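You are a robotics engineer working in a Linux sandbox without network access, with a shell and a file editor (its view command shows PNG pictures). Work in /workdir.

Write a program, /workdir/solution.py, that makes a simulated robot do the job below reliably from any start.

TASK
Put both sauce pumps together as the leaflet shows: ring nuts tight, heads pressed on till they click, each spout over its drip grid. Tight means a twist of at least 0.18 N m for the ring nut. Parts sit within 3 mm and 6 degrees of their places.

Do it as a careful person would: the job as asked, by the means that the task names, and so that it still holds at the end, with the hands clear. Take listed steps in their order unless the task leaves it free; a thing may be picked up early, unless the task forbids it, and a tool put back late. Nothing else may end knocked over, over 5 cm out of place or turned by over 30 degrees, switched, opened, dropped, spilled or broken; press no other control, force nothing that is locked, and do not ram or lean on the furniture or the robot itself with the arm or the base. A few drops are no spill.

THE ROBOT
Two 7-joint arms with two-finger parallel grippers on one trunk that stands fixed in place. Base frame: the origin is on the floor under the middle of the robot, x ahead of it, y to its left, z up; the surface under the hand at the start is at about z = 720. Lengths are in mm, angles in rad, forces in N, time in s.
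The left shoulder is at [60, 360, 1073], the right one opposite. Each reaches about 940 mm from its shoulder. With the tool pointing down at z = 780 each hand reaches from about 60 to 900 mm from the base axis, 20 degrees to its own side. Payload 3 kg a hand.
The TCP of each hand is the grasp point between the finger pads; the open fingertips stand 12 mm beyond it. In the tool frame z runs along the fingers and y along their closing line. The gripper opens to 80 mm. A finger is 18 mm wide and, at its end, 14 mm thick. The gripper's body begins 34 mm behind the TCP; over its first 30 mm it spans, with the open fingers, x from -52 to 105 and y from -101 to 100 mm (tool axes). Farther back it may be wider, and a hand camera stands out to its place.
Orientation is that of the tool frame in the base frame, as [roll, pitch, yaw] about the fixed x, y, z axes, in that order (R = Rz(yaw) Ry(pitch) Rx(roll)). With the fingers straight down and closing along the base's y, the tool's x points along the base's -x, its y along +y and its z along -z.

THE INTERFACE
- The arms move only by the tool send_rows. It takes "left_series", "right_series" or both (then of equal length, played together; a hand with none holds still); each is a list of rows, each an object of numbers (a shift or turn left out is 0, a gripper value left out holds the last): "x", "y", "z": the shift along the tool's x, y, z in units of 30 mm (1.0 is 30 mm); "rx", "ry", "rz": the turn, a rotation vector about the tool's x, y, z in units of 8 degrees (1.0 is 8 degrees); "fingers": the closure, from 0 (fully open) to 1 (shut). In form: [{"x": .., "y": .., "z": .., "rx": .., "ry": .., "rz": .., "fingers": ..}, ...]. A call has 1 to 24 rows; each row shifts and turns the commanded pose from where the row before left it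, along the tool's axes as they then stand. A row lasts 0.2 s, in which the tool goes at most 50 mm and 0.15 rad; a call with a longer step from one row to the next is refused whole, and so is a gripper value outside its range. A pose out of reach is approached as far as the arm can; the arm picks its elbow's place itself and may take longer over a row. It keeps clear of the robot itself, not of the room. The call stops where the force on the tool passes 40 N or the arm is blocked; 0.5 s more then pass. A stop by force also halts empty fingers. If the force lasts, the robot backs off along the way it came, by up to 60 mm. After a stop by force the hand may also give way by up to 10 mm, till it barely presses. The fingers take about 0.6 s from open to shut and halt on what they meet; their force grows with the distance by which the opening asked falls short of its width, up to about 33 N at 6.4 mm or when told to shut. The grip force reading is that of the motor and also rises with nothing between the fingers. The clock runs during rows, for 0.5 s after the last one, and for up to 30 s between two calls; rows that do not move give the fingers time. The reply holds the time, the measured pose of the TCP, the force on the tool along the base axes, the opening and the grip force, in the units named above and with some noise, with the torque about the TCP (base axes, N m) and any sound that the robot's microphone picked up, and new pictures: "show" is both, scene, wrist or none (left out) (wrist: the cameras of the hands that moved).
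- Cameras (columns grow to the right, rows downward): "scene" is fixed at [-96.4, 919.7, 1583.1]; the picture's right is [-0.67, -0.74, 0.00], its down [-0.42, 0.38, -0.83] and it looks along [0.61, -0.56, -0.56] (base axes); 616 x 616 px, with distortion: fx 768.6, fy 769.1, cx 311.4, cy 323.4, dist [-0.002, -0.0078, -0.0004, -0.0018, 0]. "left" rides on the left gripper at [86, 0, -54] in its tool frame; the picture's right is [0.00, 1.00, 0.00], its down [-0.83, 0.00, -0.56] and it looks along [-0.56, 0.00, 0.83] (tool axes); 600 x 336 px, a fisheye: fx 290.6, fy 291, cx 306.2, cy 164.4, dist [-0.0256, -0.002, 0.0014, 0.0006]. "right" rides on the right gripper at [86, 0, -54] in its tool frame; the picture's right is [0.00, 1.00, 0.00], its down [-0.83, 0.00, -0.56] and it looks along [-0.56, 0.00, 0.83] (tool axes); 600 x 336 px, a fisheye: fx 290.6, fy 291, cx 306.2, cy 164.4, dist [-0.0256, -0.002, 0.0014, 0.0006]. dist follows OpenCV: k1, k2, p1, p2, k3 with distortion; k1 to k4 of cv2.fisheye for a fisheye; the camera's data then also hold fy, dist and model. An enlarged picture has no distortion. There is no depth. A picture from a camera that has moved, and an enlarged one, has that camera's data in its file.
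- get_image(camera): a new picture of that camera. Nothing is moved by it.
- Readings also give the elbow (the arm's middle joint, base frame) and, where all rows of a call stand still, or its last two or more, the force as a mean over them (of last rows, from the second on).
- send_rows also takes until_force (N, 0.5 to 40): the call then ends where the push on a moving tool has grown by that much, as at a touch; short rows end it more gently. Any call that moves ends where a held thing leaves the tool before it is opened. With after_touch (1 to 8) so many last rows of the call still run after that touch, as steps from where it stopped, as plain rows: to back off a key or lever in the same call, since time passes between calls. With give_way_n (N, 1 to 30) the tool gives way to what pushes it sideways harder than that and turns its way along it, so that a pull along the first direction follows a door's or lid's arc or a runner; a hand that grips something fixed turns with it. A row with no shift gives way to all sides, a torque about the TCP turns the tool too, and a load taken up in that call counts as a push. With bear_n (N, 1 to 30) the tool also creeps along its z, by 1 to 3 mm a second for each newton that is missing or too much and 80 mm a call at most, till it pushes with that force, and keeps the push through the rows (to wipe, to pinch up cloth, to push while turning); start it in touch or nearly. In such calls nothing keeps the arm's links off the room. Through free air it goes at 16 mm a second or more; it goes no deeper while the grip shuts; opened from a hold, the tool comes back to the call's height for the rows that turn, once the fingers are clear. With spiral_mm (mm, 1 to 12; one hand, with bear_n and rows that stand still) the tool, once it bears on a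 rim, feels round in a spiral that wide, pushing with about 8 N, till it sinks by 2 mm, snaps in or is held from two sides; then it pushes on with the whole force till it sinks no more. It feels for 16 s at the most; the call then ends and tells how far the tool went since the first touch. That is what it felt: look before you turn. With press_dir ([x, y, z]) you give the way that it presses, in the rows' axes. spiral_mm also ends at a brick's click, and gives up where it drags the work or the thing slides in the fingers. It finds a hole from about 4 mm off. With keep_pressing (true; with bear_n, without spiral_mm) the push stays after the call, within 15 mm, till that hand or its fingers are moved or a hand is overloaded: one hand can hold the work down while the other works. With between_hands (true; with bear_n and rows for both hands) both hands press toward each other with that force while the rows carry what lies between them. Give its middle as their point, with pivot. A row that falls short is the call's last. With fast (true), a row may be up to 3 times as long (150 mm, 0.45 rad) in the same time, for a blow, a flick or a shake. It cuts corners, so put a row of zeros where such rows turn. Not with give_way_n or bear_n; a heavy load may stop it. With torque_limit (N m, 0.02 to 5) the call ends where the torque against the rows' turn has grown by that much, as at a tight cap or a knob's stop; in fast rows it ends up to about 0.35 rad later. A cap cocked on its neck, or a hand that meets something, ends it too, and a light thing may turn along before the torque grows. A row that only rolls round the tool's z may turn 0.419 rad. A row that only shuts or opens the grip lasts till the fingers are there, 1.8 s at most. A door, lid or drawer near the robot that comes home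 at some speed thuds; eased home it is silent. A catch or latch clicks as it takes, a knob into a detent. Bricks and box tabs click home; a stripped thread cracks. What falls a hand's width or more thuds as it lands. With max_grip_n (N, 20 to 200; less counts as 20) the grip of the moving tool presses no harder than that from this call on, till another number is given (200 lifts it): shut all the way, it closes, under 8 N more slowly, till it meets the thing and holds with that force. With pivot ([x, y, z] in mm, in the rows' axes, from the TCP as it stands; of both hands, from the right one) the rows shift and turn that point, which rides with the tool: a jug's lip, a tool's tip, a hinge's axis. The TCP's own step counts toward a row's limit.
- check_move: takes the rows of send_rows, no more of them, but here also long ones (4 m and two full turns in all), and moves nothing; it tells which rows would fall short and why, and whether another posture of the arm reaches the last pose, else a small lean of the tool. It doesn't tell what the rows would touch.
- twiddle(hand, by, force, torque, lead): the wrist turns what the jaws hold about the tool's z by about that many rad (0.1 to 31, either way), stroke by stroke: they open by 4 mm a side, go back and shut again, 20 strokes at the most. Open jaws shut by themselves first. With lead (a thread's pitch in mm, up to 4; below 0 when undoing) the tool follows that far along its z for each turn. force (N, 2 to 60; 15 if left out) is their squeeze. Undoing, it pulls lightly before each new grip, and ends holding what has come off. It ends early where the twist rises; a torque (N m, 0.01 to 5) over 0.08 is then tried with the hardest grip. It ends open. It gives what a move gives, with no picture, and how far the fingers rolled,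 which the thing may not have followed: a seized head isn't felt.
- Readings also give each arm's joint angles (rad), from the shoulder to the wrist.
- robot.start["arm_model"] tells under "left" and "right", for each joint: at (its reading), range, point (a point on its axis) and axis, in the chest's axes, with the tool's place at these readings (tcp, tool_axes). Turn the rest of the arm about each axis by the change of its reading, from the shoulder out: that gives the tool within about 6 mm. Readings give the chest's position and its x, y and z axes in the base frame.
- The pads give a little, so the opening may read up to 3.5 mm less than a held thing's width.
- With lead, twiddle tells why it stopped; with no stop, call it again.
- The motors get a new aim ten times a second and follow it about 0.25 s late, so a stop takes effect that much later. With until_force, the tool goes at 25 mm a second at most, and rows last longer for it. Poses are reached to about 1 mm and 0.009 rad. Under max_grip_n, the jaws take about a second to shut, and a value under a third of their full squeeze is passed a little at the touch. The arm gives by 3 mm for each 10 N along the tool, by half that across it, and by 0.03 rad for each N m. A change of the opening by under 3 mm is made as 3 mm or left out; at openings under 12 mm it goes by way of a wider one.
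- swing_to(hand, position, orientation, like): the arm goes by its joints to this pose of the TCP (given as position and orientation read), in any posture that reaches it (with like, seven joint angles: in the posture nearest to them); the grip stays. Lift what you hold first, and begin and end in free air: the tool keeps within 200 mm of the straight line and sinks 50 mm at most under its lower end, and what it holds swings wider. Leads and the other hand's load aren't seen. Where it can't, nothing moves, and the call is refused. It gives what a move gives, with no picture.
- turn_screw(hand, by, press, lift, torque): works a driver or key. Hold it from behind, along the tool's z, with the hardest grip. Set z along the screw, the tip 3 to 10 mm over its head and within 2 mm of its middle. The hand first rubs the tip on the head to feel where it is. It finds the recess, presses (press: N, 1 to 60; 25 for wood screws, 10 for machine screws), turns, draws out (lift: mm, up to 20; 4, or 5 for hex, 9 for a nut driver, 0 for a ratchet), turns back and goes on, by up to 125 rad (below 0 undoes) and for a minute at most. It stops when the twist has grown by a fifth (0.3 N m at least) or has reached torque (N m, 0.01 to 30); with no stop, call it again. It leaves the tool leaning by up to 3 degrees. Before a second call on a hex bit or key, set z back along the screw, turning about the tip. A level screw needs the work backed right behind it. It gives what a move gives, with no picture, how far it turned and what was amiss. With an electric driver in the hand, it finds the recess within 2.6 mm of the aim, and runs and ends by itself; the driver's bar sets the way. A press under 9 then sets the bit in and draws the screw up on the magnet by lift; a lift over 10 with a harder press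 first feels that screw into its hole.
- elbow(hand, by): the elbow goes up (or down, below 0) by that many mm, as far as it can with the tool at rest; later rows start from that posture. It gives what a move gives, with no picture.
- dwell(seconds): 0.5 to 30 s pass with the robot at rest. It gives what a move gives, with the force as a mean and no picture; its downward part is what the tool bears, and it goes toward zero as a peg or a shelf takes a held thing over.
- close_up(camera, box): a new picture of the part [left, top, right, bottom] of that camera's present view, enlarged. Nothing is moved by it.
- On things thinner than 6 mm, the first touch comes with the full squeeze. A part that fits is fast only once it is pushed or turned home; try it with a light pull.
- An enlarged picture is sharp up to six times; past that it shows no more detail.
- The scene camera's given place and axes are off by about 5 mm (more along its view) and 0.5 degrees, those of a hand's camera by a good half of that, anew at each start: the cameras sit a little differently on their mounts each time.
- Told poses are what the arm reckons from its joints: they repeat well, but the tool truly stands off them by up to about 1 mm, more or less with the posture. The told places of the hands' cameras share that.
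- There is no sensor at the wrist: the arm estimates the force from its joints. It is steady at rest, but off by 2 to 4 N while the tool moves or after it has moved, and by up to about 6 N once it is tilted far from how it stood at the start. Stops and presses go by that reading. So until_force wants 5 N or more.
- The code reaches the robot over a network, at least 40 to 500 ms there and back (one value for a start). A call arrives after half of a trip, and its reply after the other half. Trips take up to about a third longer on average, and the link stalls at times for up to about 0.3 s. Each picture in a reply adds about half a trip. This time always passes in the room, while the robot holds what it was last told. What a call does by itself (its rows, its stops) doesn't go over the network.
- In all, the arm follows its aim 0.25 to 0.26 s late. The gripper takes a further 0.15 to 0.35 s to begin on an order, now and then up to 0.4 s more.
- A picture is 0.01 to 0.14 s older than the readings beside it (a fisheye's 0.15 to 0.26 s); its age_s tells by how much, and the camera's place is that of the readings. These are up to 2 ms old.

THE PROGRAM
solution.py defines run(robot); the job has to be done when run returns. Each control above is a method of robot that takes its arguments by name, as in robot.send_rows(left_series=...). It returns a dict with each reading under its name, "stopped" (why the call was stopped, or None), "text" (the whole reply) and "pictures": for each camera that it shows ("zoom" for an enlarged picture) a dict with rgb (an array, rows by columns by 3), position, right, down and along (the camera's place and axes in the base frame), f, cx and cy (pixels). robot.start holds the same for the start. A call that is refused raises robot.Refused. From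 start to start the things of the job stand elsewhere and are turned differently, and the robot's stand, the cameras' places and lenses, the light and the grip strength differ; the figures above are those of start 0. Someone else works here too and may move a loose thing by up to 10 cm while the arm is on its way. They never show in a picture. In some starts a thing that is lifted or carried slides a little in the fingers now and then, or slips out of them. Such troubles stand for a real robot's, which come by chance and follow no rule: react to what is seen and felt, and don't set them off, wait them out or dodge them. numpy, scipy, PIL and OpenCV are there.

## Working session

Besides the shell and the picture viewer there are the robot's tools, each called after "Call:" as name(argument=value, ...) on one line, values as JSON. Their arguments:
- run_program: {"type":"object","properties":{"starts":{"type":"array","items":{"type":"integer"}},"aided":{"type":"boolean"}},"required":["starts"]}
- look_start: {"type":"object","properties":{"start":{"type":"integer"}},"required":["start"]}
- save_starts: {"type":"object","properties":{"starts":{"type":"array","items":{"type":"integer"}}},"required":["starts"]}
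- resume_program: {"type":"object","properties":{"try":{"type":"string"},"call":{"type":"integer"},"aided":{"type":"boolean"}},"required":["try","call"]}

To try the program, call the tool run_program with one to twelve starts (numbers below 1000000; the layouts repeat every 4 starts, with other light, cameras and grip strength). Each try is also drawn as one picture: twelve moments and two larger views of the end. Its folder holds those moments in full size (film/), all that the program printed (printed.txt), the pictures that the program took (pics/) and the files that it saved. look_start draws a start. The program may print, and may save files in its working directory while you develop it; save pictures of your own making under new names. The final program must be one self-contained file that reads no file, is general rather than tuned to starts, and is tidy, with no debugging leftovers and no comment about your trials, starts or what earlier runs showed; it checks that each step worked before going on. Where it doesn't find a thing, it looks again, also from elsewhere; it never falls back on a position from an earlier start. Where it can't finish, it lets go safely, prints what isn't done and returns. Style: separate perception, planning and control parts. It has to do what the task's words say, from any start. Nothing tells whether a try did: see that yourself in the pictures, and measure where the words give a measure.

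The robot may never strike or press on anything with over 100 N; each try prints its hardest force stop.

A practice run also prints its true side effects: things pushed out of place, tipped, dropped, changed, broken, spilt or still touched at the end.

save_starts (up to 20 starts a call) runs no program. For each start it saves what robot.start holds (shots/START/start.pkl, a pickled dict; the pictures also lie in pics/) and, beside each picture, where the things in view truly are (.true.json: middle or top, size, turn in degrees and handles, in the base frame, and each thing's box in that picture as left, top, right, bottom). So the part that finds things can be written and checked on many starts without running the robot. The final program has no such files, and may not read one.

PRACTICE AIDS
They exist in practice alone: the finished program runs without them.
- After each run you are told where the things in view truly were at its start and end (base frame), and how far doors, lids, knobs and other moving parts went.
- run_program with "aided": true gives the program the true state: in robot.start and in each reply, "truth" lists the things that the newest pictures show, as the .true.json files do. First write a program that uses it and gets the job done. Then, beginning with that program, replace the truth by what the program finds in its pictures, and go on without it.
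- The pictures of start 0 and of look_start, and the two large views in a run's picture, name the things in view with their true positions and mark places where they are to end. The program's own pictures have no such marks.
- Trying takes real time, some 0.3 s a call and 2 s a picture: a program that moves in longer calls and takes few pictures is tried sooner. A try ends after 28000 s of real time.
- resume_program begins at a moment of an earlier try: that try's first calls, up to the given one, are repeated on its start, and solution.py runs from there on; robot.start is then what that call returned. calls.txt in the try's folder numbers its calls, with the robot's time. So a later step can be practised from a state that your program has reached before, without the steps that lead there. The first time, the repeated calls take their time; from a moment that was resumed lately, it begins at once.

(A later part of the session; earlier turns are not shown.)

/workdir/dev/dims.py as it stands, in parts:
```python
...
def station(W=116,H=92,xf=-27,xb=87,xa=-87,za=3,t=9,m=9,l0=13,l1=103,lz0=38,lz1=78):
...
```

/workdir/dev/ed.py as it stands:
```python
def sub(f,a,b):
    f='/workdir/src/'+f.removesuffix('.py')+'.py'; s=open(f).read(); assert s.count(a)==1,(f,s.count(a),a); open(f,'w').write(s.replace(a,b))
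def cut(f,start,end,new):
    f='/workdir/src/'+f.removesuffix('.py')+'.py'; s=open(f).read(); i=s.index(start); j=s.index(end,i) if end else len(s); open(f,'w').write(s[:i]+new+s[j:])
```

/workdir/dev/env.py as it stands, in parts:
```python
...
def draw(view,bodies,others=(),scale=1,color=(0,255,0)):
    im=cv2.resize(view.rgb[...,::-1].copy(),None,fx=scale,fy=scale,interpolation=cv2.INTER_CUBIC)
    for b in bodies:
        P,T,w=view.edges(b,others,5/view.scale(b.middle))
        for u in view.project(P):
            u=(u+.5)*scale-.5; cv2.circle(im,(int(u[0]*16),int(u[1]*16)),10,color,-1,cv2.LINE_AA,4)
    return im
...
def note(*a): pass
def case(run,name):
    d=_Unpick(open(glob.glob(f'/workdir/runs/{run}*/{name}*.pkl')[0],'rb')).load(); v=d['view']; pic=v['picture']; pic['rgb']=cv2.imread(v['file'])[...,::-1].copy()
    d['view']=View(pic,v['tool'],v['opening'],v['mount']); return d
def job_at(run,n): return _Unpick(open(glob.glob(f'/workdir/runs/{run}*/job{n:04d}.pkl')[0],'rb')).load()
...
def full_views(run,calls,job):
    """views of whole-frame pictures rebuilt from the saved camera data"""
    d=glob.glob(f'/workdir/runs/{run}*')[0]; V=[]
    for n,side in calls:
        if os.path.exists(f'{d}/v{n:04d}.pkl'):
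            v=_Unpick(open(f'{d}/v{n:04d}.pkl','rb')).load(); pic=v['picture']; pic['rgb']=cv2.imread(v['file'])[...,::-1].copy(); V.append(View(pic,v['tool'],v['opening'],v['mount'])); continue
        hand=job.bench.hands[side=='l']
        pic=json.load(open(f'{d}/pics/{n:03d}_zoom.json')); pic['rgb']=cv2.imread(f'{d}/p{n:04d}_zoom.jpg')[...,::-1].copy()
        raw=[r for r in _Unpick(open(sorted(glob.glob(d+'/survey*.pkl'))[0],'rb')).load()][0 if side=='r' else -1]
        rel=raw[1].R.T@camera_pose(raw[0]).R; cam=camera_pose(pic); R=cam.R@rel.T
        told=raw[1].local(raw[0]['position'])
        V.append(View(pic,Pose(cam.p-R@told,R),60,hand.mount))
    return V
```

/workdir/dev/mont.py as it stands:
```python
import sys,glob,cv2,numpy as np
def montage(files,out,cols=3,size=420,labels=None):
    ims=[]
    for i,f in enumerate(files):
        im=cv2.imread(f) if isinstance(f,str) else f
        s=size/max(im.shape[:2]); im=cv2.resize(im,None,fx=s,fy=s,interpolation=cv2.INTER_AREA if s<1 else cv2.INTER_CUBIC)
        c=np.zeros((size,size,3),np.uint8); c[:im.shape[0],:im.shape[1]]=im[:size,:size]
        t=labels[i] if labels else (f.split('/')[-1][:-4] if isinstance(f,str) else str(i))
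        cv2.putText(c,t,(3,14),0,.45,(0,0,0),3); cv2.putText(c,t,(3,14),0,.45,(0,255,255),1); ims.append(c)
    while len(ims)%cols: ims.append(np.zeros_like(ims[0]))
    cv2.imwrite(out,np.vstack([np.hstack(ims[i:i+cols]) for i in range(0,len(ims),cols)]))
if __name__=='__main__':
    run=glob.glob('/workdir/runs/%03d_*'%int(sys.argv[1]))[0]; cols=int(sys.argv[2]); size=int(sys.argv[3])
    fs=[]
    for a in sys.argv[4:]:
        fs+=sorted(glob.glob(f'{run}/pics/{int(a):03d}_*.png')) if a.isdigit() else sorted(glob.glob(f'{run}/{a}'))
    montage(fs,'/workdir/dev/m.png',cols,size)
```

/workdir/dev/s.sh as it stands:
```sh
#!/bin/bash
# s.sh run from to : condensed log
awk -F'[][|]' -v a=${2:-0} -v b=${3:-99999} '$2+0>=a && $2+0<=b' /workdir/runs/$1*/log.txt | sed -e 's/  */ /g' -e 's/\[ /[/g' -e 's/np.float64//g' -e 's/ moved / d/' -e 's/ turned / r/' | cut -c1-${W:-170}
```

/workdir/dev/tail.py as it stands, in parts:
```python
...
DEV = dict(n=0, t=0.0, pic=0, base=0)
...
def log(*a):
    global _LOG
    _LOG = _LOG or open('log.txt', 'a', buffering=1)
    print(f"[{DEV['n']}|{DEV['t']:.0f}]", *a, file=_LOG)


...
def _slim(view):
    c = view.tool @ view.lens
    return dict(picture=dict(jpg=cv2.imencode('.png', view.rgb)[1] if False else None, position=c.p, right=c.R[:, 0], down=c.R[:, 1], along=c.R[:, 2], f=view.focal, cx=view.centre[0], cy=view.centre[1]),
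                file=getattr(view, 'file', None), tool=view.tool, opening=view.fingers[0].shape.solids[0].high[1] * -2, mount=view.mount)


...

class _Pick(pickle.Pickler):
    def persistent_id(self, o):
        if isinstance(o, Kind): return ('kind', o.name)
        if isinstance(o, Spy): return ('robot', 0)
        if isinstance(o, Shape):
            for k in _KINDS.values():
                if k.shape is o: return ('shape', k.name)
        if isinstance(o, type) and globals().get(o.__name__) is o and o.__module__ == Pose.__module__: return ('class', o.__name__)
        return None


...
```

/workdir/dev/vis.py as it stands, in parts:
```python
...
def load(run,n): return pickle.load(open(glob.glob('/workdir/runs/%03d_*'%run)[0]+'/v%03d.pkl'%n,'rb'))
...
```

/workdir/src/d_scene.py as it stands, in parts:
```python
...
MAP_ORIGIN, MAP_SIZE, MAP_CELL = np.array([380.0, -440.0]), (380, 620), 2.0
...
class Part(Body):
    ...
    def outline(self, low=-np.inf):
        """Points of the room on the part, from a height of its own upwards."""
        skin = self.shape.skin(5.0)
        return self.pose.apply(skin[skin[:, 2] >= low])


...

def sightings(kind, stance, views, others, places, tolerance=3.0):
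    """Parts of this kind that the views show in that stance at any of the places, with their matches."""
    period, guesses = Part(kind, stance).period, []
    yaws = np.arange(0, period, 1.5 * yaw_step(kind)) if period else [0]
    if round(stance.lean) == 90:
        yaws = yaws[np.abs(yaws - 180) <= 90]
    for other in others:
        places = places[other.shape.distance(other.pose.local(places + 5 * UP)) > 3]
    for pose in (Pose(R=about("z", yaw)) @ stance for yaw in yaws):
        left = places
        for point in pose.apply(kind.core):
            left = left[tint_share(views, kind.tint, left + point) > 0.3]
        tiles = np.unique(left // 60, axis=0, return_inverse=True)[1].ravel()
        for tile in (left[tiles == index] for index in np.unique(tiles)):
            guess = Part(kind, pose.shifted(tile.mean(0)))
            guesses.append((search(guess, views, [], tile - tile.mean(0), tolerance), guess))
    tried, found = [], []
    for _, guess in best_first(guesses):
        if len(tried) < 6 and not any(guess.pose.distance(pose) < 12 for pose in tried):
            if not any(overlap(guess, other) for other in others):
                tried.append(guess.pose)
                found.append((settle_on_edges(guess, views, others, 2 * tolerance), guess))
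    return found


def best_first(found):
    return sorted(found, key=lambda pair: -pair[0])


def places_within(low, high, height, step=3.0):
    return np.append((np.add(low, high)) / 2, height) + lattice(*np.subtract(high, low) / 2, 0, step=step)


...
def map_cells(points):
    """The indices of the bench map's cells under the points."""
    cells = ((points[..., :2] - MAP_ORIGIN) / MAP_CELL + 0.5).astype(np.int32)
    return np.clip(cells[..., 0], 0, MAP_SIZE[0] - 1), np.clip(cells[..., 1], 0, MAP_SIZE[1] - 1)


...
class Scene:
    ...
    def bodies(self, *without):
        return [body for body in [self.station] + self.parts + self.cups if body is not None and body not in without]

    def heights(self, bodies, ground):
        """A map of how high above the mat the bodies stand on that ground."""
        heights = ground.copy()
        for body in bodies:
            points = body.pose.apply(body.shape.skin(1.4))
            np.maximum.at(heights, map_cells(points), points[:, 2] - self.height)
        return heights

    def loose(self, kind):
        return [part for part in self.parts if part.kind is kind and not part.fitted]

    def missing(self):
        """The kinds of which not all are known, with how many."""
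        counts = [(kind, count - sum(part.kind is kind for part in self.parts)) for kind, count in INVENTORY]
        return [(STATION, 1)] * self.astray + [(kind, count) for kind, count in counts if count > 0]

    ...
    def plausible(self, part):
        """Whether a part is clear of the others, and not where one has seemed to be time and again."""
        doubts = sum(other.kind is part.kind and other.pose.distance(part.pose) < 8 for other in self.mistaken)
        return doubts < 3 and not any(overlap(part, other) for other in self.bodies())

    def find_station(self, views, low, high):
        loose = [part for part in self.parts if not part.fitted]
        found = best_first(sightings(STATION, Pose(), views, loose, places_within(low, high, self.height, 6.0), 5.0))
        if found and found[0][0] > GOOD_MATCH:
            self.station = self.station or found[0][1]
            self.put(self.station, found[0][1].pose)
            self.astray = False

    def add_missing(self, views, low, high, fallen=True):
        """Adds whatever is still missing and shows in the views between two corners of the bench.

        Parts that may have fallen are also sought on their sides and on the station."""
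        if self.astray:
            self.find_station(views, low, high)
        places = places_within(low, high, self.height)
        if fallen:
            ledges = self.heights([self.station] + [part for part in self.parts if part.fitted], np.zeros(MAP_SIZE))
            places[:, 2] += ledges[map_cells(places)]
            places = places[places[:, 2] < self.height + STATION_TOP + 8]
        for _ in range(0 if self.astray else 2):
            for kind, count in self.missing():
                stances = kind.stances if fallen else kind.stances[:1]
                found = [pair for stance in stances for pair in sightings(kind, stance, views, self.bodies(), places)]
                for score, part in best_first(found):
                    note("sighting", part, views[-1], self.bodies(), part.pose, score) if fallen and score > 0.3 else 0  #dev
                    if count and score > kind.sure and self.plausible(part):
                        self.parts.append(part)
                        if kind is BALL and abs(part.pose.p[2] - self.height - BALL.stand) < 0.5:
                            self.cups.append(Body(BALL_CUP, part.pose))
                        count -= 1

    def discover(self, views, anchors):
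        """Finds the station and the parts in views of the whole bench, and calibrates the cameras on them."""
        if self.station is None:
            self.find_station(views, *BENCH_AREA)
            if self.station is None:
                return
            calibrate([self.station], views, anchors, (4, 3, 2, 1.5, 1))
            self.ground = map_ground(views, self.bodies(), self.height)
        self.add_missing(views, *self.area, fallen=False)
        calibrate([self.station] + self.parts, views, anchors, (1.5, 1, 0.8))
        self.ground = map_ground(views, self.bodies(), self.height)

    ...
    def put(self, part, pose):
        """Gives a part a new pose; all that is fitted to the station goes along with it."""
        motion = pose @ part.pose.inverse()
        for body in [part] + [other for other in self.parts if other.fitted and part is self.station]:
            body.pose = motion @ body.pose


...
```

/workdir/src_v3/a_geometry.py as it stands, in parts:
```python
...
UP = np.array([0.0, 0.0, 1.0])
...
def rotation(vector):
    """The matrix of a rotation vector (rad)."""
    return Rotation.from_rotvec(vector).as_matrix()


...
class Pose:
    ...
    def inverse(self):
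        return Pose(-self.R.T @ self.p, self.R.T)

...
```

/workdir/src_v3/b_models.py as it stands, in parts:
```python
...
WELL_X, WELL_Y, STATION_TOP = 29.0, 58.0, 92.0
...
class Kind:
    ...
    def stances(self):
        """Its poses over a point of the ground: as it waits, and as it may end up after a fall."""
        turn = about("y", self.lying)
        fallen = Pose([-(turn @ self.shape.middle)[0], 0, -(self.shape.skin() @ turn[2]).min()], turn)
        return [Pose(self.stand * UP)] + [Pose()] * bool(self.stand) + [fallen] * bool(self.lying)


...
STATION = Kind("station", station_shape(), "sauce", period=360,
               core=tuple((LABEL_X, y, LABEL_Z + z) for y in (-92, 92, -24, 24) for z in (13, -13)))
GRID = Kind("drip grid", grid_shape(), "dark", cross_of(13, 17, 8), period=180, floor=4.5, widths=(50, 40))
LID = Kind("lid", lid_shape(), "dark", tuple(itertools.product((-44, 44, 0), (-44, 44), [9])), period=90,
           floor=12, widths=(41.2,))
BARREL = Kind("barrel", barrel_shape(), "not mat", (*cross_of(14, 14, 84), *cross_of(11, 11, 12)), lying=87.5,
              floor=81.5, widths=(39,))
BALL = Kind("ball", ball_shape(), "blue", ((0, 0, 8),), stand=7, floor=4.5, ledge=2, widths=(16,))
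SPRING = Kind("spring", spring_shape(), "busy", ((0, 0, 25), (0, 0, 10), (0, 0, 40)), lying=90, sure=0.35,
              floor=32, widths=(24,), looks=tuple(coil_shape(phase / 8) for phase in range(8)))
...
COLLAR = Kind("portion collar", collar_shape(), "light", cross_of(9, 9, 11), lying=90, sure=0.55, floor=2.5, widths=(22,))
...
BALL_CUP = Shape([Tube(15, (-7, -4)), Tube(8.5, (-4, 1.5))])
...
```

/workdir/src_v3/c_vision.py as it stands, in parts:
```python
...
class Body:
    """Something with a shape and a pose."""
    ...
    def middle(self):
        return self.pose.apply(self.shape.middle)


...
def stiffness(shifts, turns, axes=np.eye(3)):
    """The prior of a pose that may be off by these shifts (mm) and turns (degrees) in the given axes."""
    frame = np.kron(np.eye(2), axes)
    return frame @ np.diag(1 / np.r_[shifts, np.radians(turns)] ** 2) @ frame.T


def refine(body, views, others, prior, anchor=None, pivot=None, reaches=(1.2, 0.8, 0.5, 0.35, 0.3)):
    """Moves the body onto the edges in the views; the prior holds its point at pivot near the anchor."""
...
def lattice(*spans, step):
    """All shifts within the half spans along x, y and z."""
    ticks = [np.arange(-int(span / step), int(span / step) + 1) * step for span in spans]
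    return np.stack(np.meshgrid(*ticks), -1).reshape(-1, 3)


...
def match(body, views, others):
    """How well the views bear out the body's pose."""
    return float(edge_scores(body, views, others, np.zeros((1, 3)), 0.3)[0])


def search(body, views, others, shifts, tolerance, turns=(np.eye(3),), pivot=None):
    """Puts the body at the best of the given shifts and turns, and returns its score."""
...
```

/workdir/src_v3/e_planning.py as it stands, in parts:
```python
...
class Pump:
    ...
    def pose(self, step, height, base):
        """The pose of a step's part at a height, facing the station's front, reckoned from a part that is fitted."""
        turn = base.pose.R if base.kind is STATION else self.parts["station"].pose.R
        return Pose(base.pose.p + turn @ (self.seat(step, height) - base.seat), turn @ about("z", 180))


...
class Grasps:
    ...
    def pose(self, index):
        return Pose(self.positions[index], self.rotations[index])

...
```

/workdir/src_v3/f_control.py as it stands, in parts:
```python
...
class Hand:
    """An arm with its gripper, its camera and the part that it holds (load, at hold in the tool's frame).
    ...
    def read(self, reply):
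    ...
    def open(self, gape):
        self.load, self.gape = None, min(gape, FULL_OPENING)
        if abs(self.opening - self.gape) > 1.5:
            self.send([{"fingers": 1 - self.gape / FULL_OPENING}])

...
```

```bash
cd /workdir; ls runs/023_start32/pics | grep json | tr '\n' ' ' | sed 's/_zoom.json//g'; echo; ls runs/023_start32 | grep -E "^p0" | sed 's/_zoom.jpg//; s/p0//' | tr '\n' ' '; cat runs/023_start32/pics/304_zoom.json
```

```text
000_left.json 000_right.json 000_scene.json 005 010 014 020 025 029 032 037 041 047 053 063 068 071 086 090 095 105 109 114 125 130 137 145 150 155 166 172 176 185 195 201 208 219 222 227 235 240 245 256 261 265 276 282 287 300 304 309 312 322 330 335 338 347 351 355 365 369 374 383 386 390 401 407 411 418 422 426 439 445 449 458 461 465 475 480 485 497 501 507 510 515 518 524 529 542 546 552 556 568 573 578 582 590 594 599 603 615 619 623 627 632 636 643 647 
005 009 012 017 021 024 027 031 034 039 044 052 056 059 071 075 079 087 091 095 105 109 115 122 127 131 141 146 150 158 167 172 179 189 192 196 204 208 213 223 228 232 242 247 252 264 268 272 275 284 292 297 300 308 312 316 325 329 334 342 345 349 360 365 369 376 380 384 396 402 406 414 417 421 431 436 440 452 456 461 464 469 472 478 483 495 499 505 509 520 525 530 534 541 545 550 554 565 569 573 577 582 586 592 596 {"position": [761.0, 194.5, 966.3], "right": [-0.8636, 0.5042, 0.0025], "down": [0.296, 0.5029, 0.8121], "along": [0.4082, 0.7021, -0.5836], "f": 381.1, "cx": 314.9, "cy": 291.0, "age_s": 0.197}
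```

```bash
cd /workdir/dev; python3 - <<'E'
s=open('env.py').read()
s=s.replace("pic=json.load(open(f'{d}/pics/{n:03d}_zoom.json'))","k=sorted(glob.glob(d+'/p*_zoom.jpg')).index(f'{d}/p{n:04d}_zoom.jpg'); pic=json.load(open(sorted(glob.glob(d+'/pics/*_zoom.json'),key=lambda f:int(os.path.basename(f).split('_')[0]))[k]))")
open('env.py','w').write(s)
s=open('tail.py').read()
s=s.replace("class _Pick(","""_photograph = Hand.photograph


def _photo(self, *a):
    view = _photograph(self, *a)
    with open(f"v{DEV['n']:04d}.pkl", 'wb') as f:
        _Pick(f).dump(_slim(view))
    return view


Hand.photograph = _photo


class _Pick(""")
open('tail.py','w').write(s)
E
cat > t30.py <<'E'
from env import *
def lean_on_edges(part, views, others):
    for tilt, step in ((7, 3.0), (2.5, 1.0)):
        turns = [rotation(np.radians([tilt * i, tilt * j, 0])) for i, j in itertools.product(range(-2, 3), repeat=2)]
        search(part, views, others, lattice(*[2 * step] * 3, step=step), step, turns, part.middle)
    refine(part, views, others, stiffness((3, 3, 3), (3, 3, 3)), pivot=part.middle)
    return match(part, views, others)
def coil(part,views,others):
    best=[]
    for shape in part.kind.looks:
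        b=Body(shape,part.pose); best.append((match(b,views,others),b))
    b=max(best,key=lambda t:t[0])[1]; s0=match(b,views,others)
    refine(b,views,others,stiffness((1,1,1),(2,2,2)),pivot=b.middle,reaches=(0.8,0.5,0.35,0.3))
    return s0,match(b,views,others)
job=job_at('023_start32',431); sc=job.bench.scene
sp=sc.loose(SPRING)[0]; sc.parts.remove(sp)
ims=[]
for calls in ([452,456],[469,472],[495,499],[541,545],[452,456,469,472]):
    V=full_views('023_start32',[(n,'l') for n in calls],job)
    places=places_within((620,-160),(850,270),sc.height)
    ledges = sc.heights([sc.station] + [part for part in sc.parts if part.fitted], np.zeros(MAP_SIZE)); places[:, 2] += ledges[map_cells(places)]; places = places[places[:, 2] < sc.height + STATION_TOP + 8]
    print(calls)
    t=time.time(); F=sightings(SPRING,SPRING.stances[-1],V,[b for b in sc.bodies() if getattr(b,'fitted',False)],places); print('t',time.time()-t)
    for s,p in F:
        t=time.time(); c0=coil(p,V,sc.bodies()); m=p.middle; s2=lean_on_edges(p,V,sc.bodies()); c=coil(p,V,sc.bodies())
        print('%.2f'%s,m.round(),'coil %.2f %.2f'%c0,'-> %.2f'%s2,p.middle.round(),'lean %.0f'%p.pose.lean,'coil %.2f %.2f'%c,'%.1fs'%(time.time()-t))
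E
python3 t30.py
```

```text
[452, 456]
t 0.8890278339385986
0.44 [701. 115. 758.] coil 0.17 0.18 -> 0.52 [708. 116. 750.] lean 110 coil 0.22 0.17 0.3s
0.40 [701. 127. 758.] coil 0.19 0.19 -> 0.53 [707. 123. 752.] lean 110 coil 0.20 0.19 0.3s
0.33 [703.  72. 743.] coil 0.15 0.16 -> 0.46 [705.  76. 739.] lean 104 coil 0.22 0.19 0.3s
0.38 [749.   1. 735.] coil 0.41 0.40 -> 0.39 [747.   0. 739.] lean 83 coil 0.39 0.40 0.3s
0.37 [750.   2. 735.] coil 0.39 0.39 -> 0.36 [748.   0. 736.] lean 91 coil 0.39 0.39 0.3s
0.37 [701. -54. 735.] coil 0.59 0.60 -> 0.54 [700. -55. 740.] lean 91 coil 0.50 0.51 0.2s
[469, 472]
t 1.0049805641174316
0.45 [694. 244. 757.] coil 0.15 0.14 -> 0.53 [694. 236. 754.] lean 109 coil 0.22 0.22 0.3s
0.43 [694. 232. 757.] coil 0.15 0.15 -> 0.56 [695. 237. 751.] lean 106 coil 0.24 0.24 0.3s
0.42 [697. 135. 758.] coil 0.17 0.17 -> 0.56 [699. 131. 751.] lean 102 coil 0.20 0.20 0.3s
0.42 [698.  98. 758.] coil 0.17 0.17 -> 0.53 [700.  99. 755.] lean 103 coil 0.19 0.20 0.3s
0.40 [697. 124. 758.] coil 0.16 0.16 -> 0.57 [699. 123. 753.] lean 103 coil 0.22 0.22 0.3s
0.35 [711.  41. 735.] coil 0.27 0.28 -> 0.41 [707.  36. 743.] lean 88 coil 0.27 0.27 0.3s
[495, 499]
t 1.3178050518035889
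0.37 [694. 241. 757.] coil 0.11 0.11 -> 0.50 [691. 240. 753.] lean 105 coil 0.22 0.22 0.3s
0.39 [621. -67. 735.] coil 0.50 0.50 -> 0.43 [622. -63. 740.] lean 91 coil 0.42 0.42 0.2s
0.37 [702. 137. 758.] coil 0.07 0.06 -> 0.44 [699. 131. 754.] lean 111 coil 0.20 0.19 0.3s
0.36 [699. 123. 758.] coil 0.11 0.11 -> 0.52 [700. 116. 752.] lean 109 coil 0.22 0.22 0.3s
0.47 [830. 164. 830.] coil 0.15 0.15 -> 0.44 [823. 162. 833.] lean 84 coil 0.22 0.22 0.4s
0.30 [704.  78. 743.] coil 0.14 0.14 -> 0.48 [709.  76. 732.] lean 108 coil 0.14 0.16 0.3s
[541, 545]
t 1.0255098342895508
0.48 [692. 242. 757.] coil 0.19 0.19 -> 0.54 [693. 237. 762.] lean 106 coil 0.23 0.23 0.3s
0.47 [693. 230. 757.] coil 0.19 0.19 -> 0.58 [696. 229. 751.] lean 100 coil 0.25 0.25 0.3s
0.46 [701. 124. 758.] coil 0.14 0.14 -> 0.60 [697. 132. 763.] lean 100 coil 0.21 0.20 0.3s
0.46 [701. 109. 758.] coil 0.17 0.17 -> 0.55 [698. 115. 762.] lean 100 coil 0.23 0.23 0.3s
0.40 [620. -72. 735.] coil 0.55 0.55 -> 0.63 [620. -72. 729.] lean 92 coil 0.64 0.63 0.2s
0.45 [699. 132. 758.] coil 0.16 0.16 -> 0.57 [700. 125. 757.] lean 101 coil 0.18 0.19 0.3s
[452, 456, 469, 472]
t 1.6532998085021973
0.39 [697. 132. 758.] coil 0.19 0.19 -> 0.55 [699. 132. 751.] lean 103 coil 0.21 0.21 0.6s
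0.41 [696. 120. 758.] coil 0.19 0.19 -> 0.55 [699. 126. 754.] lean 109 coil 0.22 0.22 0.6s
0.38 [695. 240. 757.] coil 0.13 0.13 -> 0.55 [695. 237. 751.] lean 109 coil 0.29 0.29 0.5s
0.40 [692. 220. 757.] coil 0.16 0.16 -> 0.54 [695. 224. 751.] lean 108 coil 0.24 0.23 0.6s
0.34 [738. -14. 735.] coil 0.37 0.37 -> 0.45 [736. -13. 741.] lean 96 coil 0.38 0.39 0.6s
0.32 [712.  39. 735.] coil 0.23 0.22 -> 0.38 [714.  40. 726.] lean 93 coil 0.31 0.30 0.6s
```

```bash
cd /workdir/dev; cat > e6.py <<'E'
from ed import *
# --- the rounding error that grew with each update
sub('d_scene',"""        motion = pose @ part.pose.inverse()
        for body in [part] + [other for other in self.parts if other.fitted and part is self.station]:
            body.pose = motion @ body.pose
""","""        motion, part.pose = pose @ part.pose.inverse(), pose
        for rider in [other for other in self.parts if other.fitted and part is self.station]:
            rider.pose = motion @ rider.pose
""")
# --- fallen parts that lean on something
sub('d_scene','''def sightings(kind, stance, views, others, places, tolerance=3.0):
    """Parts of this kind that the views show in that stance at any of the places, with their matches."""
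''','''def lean_on_edges(part, views, others):
    """Fits a part that may have come to rest askew on something, and returns the match."""
    for tilt, step in ((7, 3.0), (2.5, 1.0)):
        turns = [rotation(np.radians(vector)) for vector in lattice(2 * tilt, 2 * tilt, 0, step=tilt)]
        search(part, views, others, lattice(*[3 * step] * 3, step=step), step, turns, part.middle)
    refine(part, views, others, stiffness((3, 3, 3), (3, 3, 3)), pivot=part.middle)
    return match(part, views, others)


def sightings(kind, stance, views, others, places, tolerance=3.0):
    """Parts of this kind that the views show in that stance at any of the places, with their matches."""
''')
cut('d_scene','    def add_missing(','    def discover(','''    def standing(self, kind, views, low, high):
        """Sightings of a kind of part as it waits on the mat between two corners."""
        return sightings(kind, kind.stances[0], views, self.bodies(), places_within(low, high, self.height))

    def fallen(self, kind, views, low, high):
        """Sightings of a kind of part in any stance: on the mat, leaning on another part, or on the station.

        The less likely its place, the better it has to match."""
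        fixed = [self.station] + [part for part in self.parts if part.fitted]
        places, found = places_within(low, high, self.height), []
        ledges = self.heights(fixed, np.zeros(MAP_SIZE))[map_cells(places)]
        perches = (places + ledges[:, None] * UP)[(ledges > 0) & (ledges < STATION_TOP + 8)]
        for stance in kind.stances:
            found += [(score - 0.15, part) for score, part in sightings(kind, stance, views, self.bodies(), perches)]
            found += sightings(kind, stance, views, self.bodies(), places[ledges == 0])
        if not any(score > 0.65 for score, _ in found):
            for stance in kind.stances:
                for _, part in sightings(kind, stance, views, fixed + self.loose(kind), places[ledges == 0]):
                    score = lean_on_edges(part, views, self.bodies())
                    if part.outline()[:, 2].min() > self.height - 5:
                        found.append((score - 0.1, part))
        for score, part in best_first(found)[:3]: note("sighting", part, views[-1], self.bodies(), part.pose, score)  #dev
        return found

    def add_missing(self, sighted, views, low, high, doubt=0.0):
        """Adds whatever is still missing and is sighted in the views, with a match that leaves no such doubt."""
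        if self.astray:
            self.find_station(views, low, high)
        for _ in range(0 if self.astray else 2):
            for kind, count in self.missing():
                for score, part in best_first(sighted(kind, views, low, high)):
                    if count and score > kind.sure + doubt and self.plausible(part):
                        self.parts.append(part)
                        if kind is BALL and abs(part.pose.p[2] - self.height - BALL.stand) < 0.5:
                            self.cups.append(Body(BALL_CUP, part.pose))
                        count -= 1

''')
sub('d_scene',"self.add_missing(views, *self.area, fallen=False)","self.add_missing(self.standing, views, *self.area)")
E
python3 e6.py; cat > t31.py <<'E'
from env import *
def show(sc,kind,V,near):
    t=time.time(); F=best_first(sc.fallen(kind,V,near-130,near+130))
    print('  %.1fs'%(time.time()-t),*['%.2f %s l%.0f %s|'%(s,p.middle.round(),p.pose.lean,'' if sc.plausible(p) else 'X') for s,p in F[:6]])
job=job_at('023_start32',431); sc=job.bench.scene
sc.parts.remove(sc.loose(SPRING)[0])
for calls in ([452,456],[469,472],[495,499],[541,545],[452,456,469],[452,456,469,472],[452,456,461,472]):
    print(calls); show(sc,SPRING,full_views('023_start32',[(n,'l') for n in calls],job),np.array([720,-33]))
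job=job_at('023_start33',135); sc=job.bench.scene
sc.parts.remove(sc.loose(LID)[0]); print([(p.kind.name,p.pose.p.round()) for p in sc.parts if p.kind in(COLLAR,BARREL)])
for calls in ([161,166],[161,166,171]):
    print(calls); show(sc,LID,full_views('023_start33',[(n,'r') for n in calls],job),np.array([617,70]))
E
ls ../runs/023_start33 | grep -E "^p01[5-8]" | tr '\n' ' '; W=40 ./s.sh 023_start33 153 180 | awk '{print $1,$3}' | tr '\n' ' '; python3 t31.py
```

```text
p0161_zoom.jpg p0166_zoom.jpg p0172_zoom.jpg p0176_zoom.jpg p0180_zoom.jpg p0184_zoom.jpg p0187_zoom.jpg [153|198] r [153|198] SETBACK [154|199] r [155|200] r [156|202] r [157|205] r [158|207] l [159|209] l [160|210] l [162|213] l [163|214] l [164|214] l [165|215] l [167|218] l [168|220] l [169|221] l [170|222] l [171|223] l [173|226] l [174|231] l [175|232] l [177|236] l [178|238] r [179|239] r [452, 456]
  6.5s 0.43 [740. -15. 735.] l90 X| 0.42 [698. -53. 742.] l93 X| 0.42 [740. -15. 735.] l90 X| 0.42 [699. -56. 740.] l91 X| 0.35 [738. -14. 738.] l89 | 0.31 [623. -66. 733.] l96 X|
[469, 472]
  5.4s 0.55 [699. -55. 730.] l92 X| 0.52 [700. -56. 736.] l93 X| 0.34 [737. -20. 735.] l90 X| 0.33 [621. -60. 740.] l91 X| 0.31 [706.  41. 747.] l86 | 0.30 [734.  -8. 745.] l107 |
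[495, 499]
  4.8s 0.41 [617. -50. 753.] l9 X| 0.32 [621. -60. 745.] l90 X| 0.30 [808. -10. 735.] l90 | 0.29 [765.  48. 748.] l0 | 0.26 [739. -21. 735.] l90 X| 0.21 [696.  44. 748.] l0 |
[541, 545]
  4.5s 0.50 [620. -72. 730.] l91 X| 0.34 [709.  37. 741.] l91 X| 0.33 [ 606. -129.  746.] l113 X| 0.30 [ 606. -127.  746.] l110 X| 0.27 [779.  37. 735.] l90 | 0.27 [738. -18. 735.] l90 X|
[452, 456, 469]
  7.5s 0.42 [698. -53. 743.] l92 X| 0.36 [698. -55. 740.] l97 X| 0.35 [737. -13. 739.] l90 | 0.30 [745.   0. 740.] l79 X| 0.30 [745.   0. 740.] l79 X| 0.24 [824.  97. 830.] l90 X|
[452, 456, 469, 472]
  9.4s 0.44 [698. -53. 741.] l93 X| 0.38 [739. -15. 735.] l90 X| 0.37 [622. -67. 734.] l92 X| 0.35 [736. -13. 741.] l96 | 0.20 [727. -21. 748.] l0 | 0.19 [750.  -6. 735.] l90 X|
[452, 456, 461, 472]
  9.9s 0.46 [705.  36. 746.] l19 X| 0.44 [698. -53. 742.] l92 X| 0.31 [737. -13. 740.] l91 X| 0.20 [ 714. -122.  735.] l90 | 0.19 [737. -29. 735.] l90 | 0.18 [727. -20. 748.] l0 |
[('barrel', array([ 869., -185.,  723.])), ('barrel', array([945., 540., 723.])), ('portion collar', array([662.,  56., 723.])), ('portion collar', array([742.,  27., 723.]))]
[161, 166]
  2.9s 0.24 [500.  91. 739.] l0 | 0.24 [500.  91. 739.] l0 | 0.15 [493.  76. 739.] l0 | 0.14 [496. 105. 739.] l0 | 0.14 [591.  69. 739.] l0 | 0.11 [488.  98. 739.] l0 |
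[161, 166, 171]Traceback (most recent call last):
  File "/workdir/dev/t31.py", line 12, in <module>
    print(calls); show(sc,LID,full_views('023_start33',[(n,'r') for n in calls],job),np.array([617,70]))
                              ~~~~~~~~~~^^^^^^^^^^^^^^^^^^^^^^^^^^^^^^^^^^^^^^^^^^^^
  File "/workdir/dev/env.py", line 52, in full_views
    k=sorted(glob.glob(d+'/p*_zoom.jpg')).index(f'{d}/p{n:04d}_zoom.jpg'); pic=json.load(open(sorted(glob.glob(d+'/pics/*_zoom.json'),key=lambda f:int(os.path.basename(f).split('_')[0]))[k])); pic['rgb']=cv2.imread(f'{d}/p{n:04d}_zoom.jpg')[...,::-1].copy()
ValueError: '/workdir/runs/023_start33/p0171_zoom.jpg' is not in list
```

```bash
cd /workdir/dev; cat > t31.py <<'E'
from env import *
def show(sc,kind,V,near):
    t=time.time(); F=best_first(sc.fallen(kind,V,near-130,near+130))
    print('  %.1fs'%(time.time()-t),*['%.2f %s l%.0f %s|'%(s,p.middle.round(),p.pose.lean,'' if sc.plausible(p) else 'X') for s,p in F[:6]]); return F[0][1]
job=job_at('023_start33',135); sc=job.bench.scene
sc.parts.remove(sc.loose(LID)[0])
for calls in ([161,166],[161,166,172],[161,166,172,176]):
    V=full_views('023_start33',[(n,'l') for n in calls],job)
    print(calls); p=show(sc,LID,V,np.array([617,70]))
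cv2.imwrite('m.png',np.hstack([cv2.resize(draw(v,[p]+sc.loose(COLLAR),sc.bodies()),(450,450)) for v in V]))
E
python3 t31.py
```

```text
[161, 166]
  2.3s 0.71 [620.  70. 744.] l8 | 0.71 [620.  70. 743.] l8 | 0.25 [499.  90. 739.] l0 | 0.17 [511.  -1. 739.] l0 | 0.15 [491. 113. 739.] l0 | 0.14 [589.  71. 739.] l0 |
[161, 166, 172]
  3.6s 0.73 [620.  70. 744.] l8 | 0.73 [620.  70. 744.] l8 | 0.19 [499.  89. 739.] l0 | 0.19 [497. 111. 739.] l0 | 0.14 [510.  -1. 739.] l0 | 0.12 [496. 120. 739.] l0 |
[161, 166, 172, 176]
  4.3s 0.72 [619.  69. 745.] l7 | 0.72 [619.  69. 745.] l7 | 0.13 [512.  -2. 739.] l0 | 0.13 [490.  75. 739.] l0 | 0.11 [499.  88. 739.] l0 | 0.11 [582.  69. 739.] l0 |
```

View /workdir/dev/m.png

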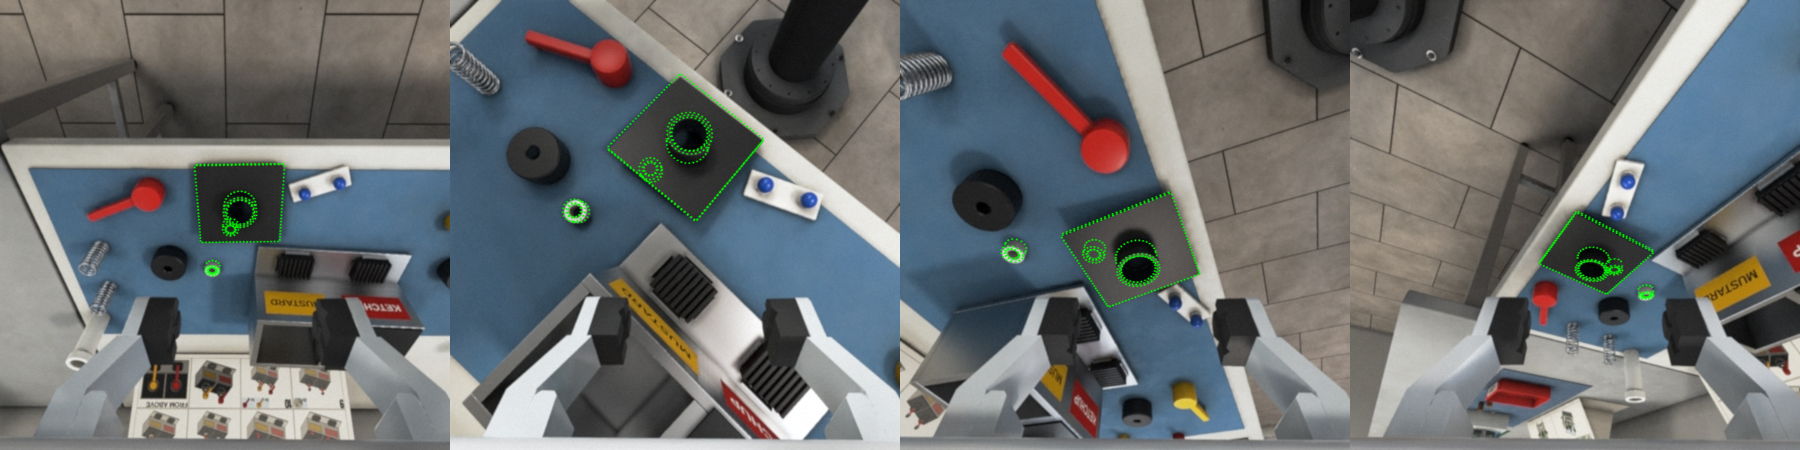

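```bash
cd /workdir/dev; cat > t32.py <<'E'
from env import *
import re
TR={32:(767,184),33:(790,208.5),34:(820,188),35:(816,198)}
for s in TR:
    run=f'023_start{s}'; L=[l for l in open(f'../runs/{run}/log.txt') if '* guide station' in l]
    names=[re.search(r'o\d{4}_\d',l).group() for l in L][:9]
    for k in range(0,len(names),3):
        C=[case(run,n) for n in names[k:k+3]]; out=[]
        for use in ([0],[1],[2],[1,2],[0,1,2]):
            b=Body(STATION.shape,C[1]['before']); anchor=b.pose
            prior=stiffness((1,1,0.7),(0.02,0.02,0.4))
            refine(b,[C[i]['view'] for i in use],[o for o in C[2]['others'] if o.shape is not GRID.shape or True],prior,anchor,reaches=(1.8,1.2,0.5,0.35,0.3))
            out.append((b.pose.p-np.r_[TR[s],722.7]).round(1))
        print(s,k//3,*out)
E
python3 t32.py; grep -h "review drip" ../runs/023_*/log.txt | cut -c1-130;  grep -h "in hand drip" ../runs/023_*/log.txt | cut -c1-130
```

```text
32 0 [ 0.2 -0.4  0.4] [-0.3 -0.7  1.1] [-1.4 -1.1  1.4] [-0.4 -0.7  1.2] [-0.1 -0.6  0.8]
32 1 [-0.1 -0.4  0.6] [-0.2 -0.2  0.5] [-1.4  0.1  1.1] [-0.4 -0.2  0.7] [-0.3 -0.3  0.6]
32 2 [-0.2 -0.8  0.7] [-0.1 -0.6  0.6] [ 0.  -0.6  0.9] [-0.1 -0.6  0.9] [-0.1 -0.6  0.8]
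33 0 [-0.1 -0.1  0.5] [-0.6 -0.2  0.9] [-2.1 -0.8  1.7] [-0.8 -0.2  1. ] [-0.5 -0.2  0.9]
33 1 [-0.4  0.1  0.9] [-0.3  0.2  1. ] [-1.8  1.   1.8] [-0.5  0.3  1.2] [-0.5  0.2  1.1]
33 2 [-0.5 -0.2  0.6] [-0.7 -0.2  0.7] [-0.6 -0.4  0.7] [-0.6 -0.3  0.8] [-0.6 -0.3  0.7]
34 0 [-0.5 -0.6  0.9] [-0.7 -0.5  1.3] [-1.5 -0.7  1.5] [-0.8 -0.5  1.4] [-0.7 -0.5  1.2]
34 1 [-0.3 -0.1  1. ] [-0.3  0.1  1.1] [-1.2  0.7  1.5] [-0.4  0.1  1.2] [-0.4  0.   1.2]
34 2 [-0.4 -0.5  1.3] [-0.6 -0.5  1.3] [-0.2 -0.5  1.1] [-0.5 -0.6  1.3] [-0.4 -0.6  1.3]
35 0 [-0.2  0.4  0.1] [-0.7  0.4  0.4] [-1.1  0.3  0.4] [-0.7  0.4  0.5] [-0.6  0.4  0.4]
35 1 [-0.   0.6  0.5] [-0.3  0.8  0.5] [-1.2  1.4  0.7] [-0.3  0.8  0.5] [-0.1  0.7  0.5]
35 2 [-0.1  0.9  0.4] [-0.3  0.9  0.4] [-0.3  0.7  0.5] [-0.3  0.8  0.5] [-0.2  0.8  0.5]
[71|114] * review drip grid 0.78 at [707.8 237.8 730.3] moved [ 1.6 -0.6 -1.4] turned [-0.4 -0.1 -0.2] lean 0.4 o0071_0
[105|163] * review drip grid 0.78 at [712.8 123.6 731. ] moved [ 0.7  0.9 -0.4] turned [0.  0.1 0. ] lean 0.1 o0105_0
[67|94] * review drip grid 0.73 at [735.5 269.6 730.7] moved [-0.4 -0.3 -0.8] turned [-0.1 -0.2 -0.6] lean 0.2 o0067_0
[101|129] * review drip grid 0.74 at [726.2 155.2 732.7] moved [-1.8  0.4  1. ] turned [ 0.2  0.7 -0.3] lean 0.8 o0101_0
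[67|123] * review drip grid 0.79 at [776.7 257.6 731.7] moved [-1.1 -0.5 -0.2] turned [-0.   0.3 -0.2] lean 0.3 o0067_0
[98|170] * review drip grid 0.76 at [748.5 146.  731.4] moved [-0.3  0.  -0.5] turned [0.1 0.2 0.3] lean 0.2 o0098_0
[65|98] * review drip grid 0.76 at [763.6 262.7 731.3] moved [0.  0.7 0.2] turned [ 0.1  0.2 -1.6] lean 0.3 o0065_0
[100|141] * review drip grid 0.79 at [752.3 146.9 730.9] moved [-0.2  0.2 -0.2] turned [-0.   0.4 -1.4] lean 0.3 o0100_0
[52|88] * in hand drip grid 0.73 at [708.4 239.7 807.4] moved [1.3 0.5 0.6] turned [-0.  -0.1  0.1] lean 0.2 o0052_3
[56|92] * in hand drip grid 0.59 at [706.5 238.6 775.7] moved [-0.1 -0.1 -0. ] turned [-0.   0.1 -0.3] lean 0.3 o0056_5
[59|94] * in hand drip grid 0.65 at [705.3 238.4 745.8] moved [-0.1 -0.  -0. ] turned [-0.1  0.2 -0.1] lean 0.2 o0059_7
[87|136] * in hand drip grid 0.64 at [713.1 122.4 808.4] moved [1.2 0.1 0.5] turned [-0.4  0.5 -1.3] lean 0.4 o0087_3
[91|140] * in hand drip grid 0.69 at [711.9 123.  776.4] moved [-0.5  0.3  0.1] turned [ 0.2 -0.4  1.2] lean 0.8 o0091_5
[95|143] * in hand drip grid 0.71 at [711.9 123.1 745.8] moved [ 0.2 -0.1 -0. ] turned [ 0.1  0.  -0. ] lean 0.1 o0095_7
[48|74] * in hand drip grid 0.63 at [736.4 270.2 809.3] moved [1.  0.1 0.6] turned [ 0.  -0.1 -0. ] lean 0.4 o0048_3
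[52|77] * in hand drip grid 0.60 at [735.3 270.9 776.4] moved [ 0.4 -0.1 -0.1] turned [-0.2  0.1 -0.7] lean 0.1 o0052_5
[55|79] * in hand drip grid 0.62 at [734.4 270.4 746.4] moved [-0.   0.1 -0.1] turned [0.2 0.3 0.2] lean 0.3 o0055_7
[83|111] * in hand drip grid 0.70 at [728.2 155.4 809.7] moved [0.  0.1 0.9] turned [ 0.  -0.2  0.1] lean 0.4 o0083_3
[87|114] * in hand drip grid 0.67 at [728.  154.  776.4] moved [-0.   0.2 -0. ] turned [-0.   0.2  0.2] lean 0.3 o0087_5
[91|117] * in hand drip grid 0.71 at [728.3 154.5 746.2] moved [ 0.3 -0.1 -0.2] turned [-0.   0.3 -0.2] lean 0.5 o0091_7
[51|102] * in hand drip grid 0.59 at [779.1 256.6 808.8] moved [ 0.5 -0.1  0.4] turned [-0.2 -0.3 -0.2] lean 0.6 o0051_3
[55|106] * in hand drip grid 0.72 at [776.7 257.8 776.8] moved [-0.9  0.3  0.3] turned [0.1 0.3 0.1] lean 0.3 o0055_5
[59|111] * in hand drip grid 0.73 at [776.6 257.8 746. ] moved [-0.3  0.1 -0.1] turned [ 0.1  0.3 -0.2] lean 0.4 o0059_7
[82|148] * in hand drip grid 0.77 at [748.9 145.4 809.1] moved [0.8 0.1 0.6] turned [-0.1 -0.1  0.1] lean 0.1 o0082_3
[85|151] * in hand drip grid 0.74 at [748.6 145.9 777.1] moved [-0.   0.1 -0.1] turned [ 0.1  0.1 -0. ] lean 0.1 o0085_5
[89|156] * in hand drip grid 0.78 at [748.7 146.2 746.4] moved [ 0.1 -0.1 -0.1] turned [ 0.   0.2 -0.1] lean 0.3 o0089_7
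[48|80] * in hand drip grid 0.69 at [765.  261.8 808.2] moved [ 1.6 -0.  -0.3] turned [-0.1  2.1 -0.7] lean 2.0 o0048_3
[52|83] * in hand drip grid 0.66 at [762.2 261.8 775.7] moved [-1.3  0.1  0. ] turned [0.3 1.  0.4] lean 1.0 o0052_5
[56|86] * in hand drip grid 0.73 at [762.2 262.2 745.2] moved [-0.8  0.1 -0.1] turned [0.  0.5 0.1] lean 0.7 o0056_7
[80|116] * in hand drip grid 0.64 at [751.2 146.7 807.9] moved [-0.8  0.4  0.6] turned [-0.1 -0.8  0.5] lean 0.5 o0080_3
[84|120] * in hand drip grid 0.73 at [753.7 146.4 775.1] moved [ 1.5 -0.1 -0. ] turned [ 0.2  0.8 -0.1] lean 1.0 o0084_5
[88|123] * in hand drip grid 0.80 at [752.1 147.  745.8] moved [ 0.2 -0.1 -0.1] turned [-0.   0.2 -0.1] lean 0.1 o0088_7
```

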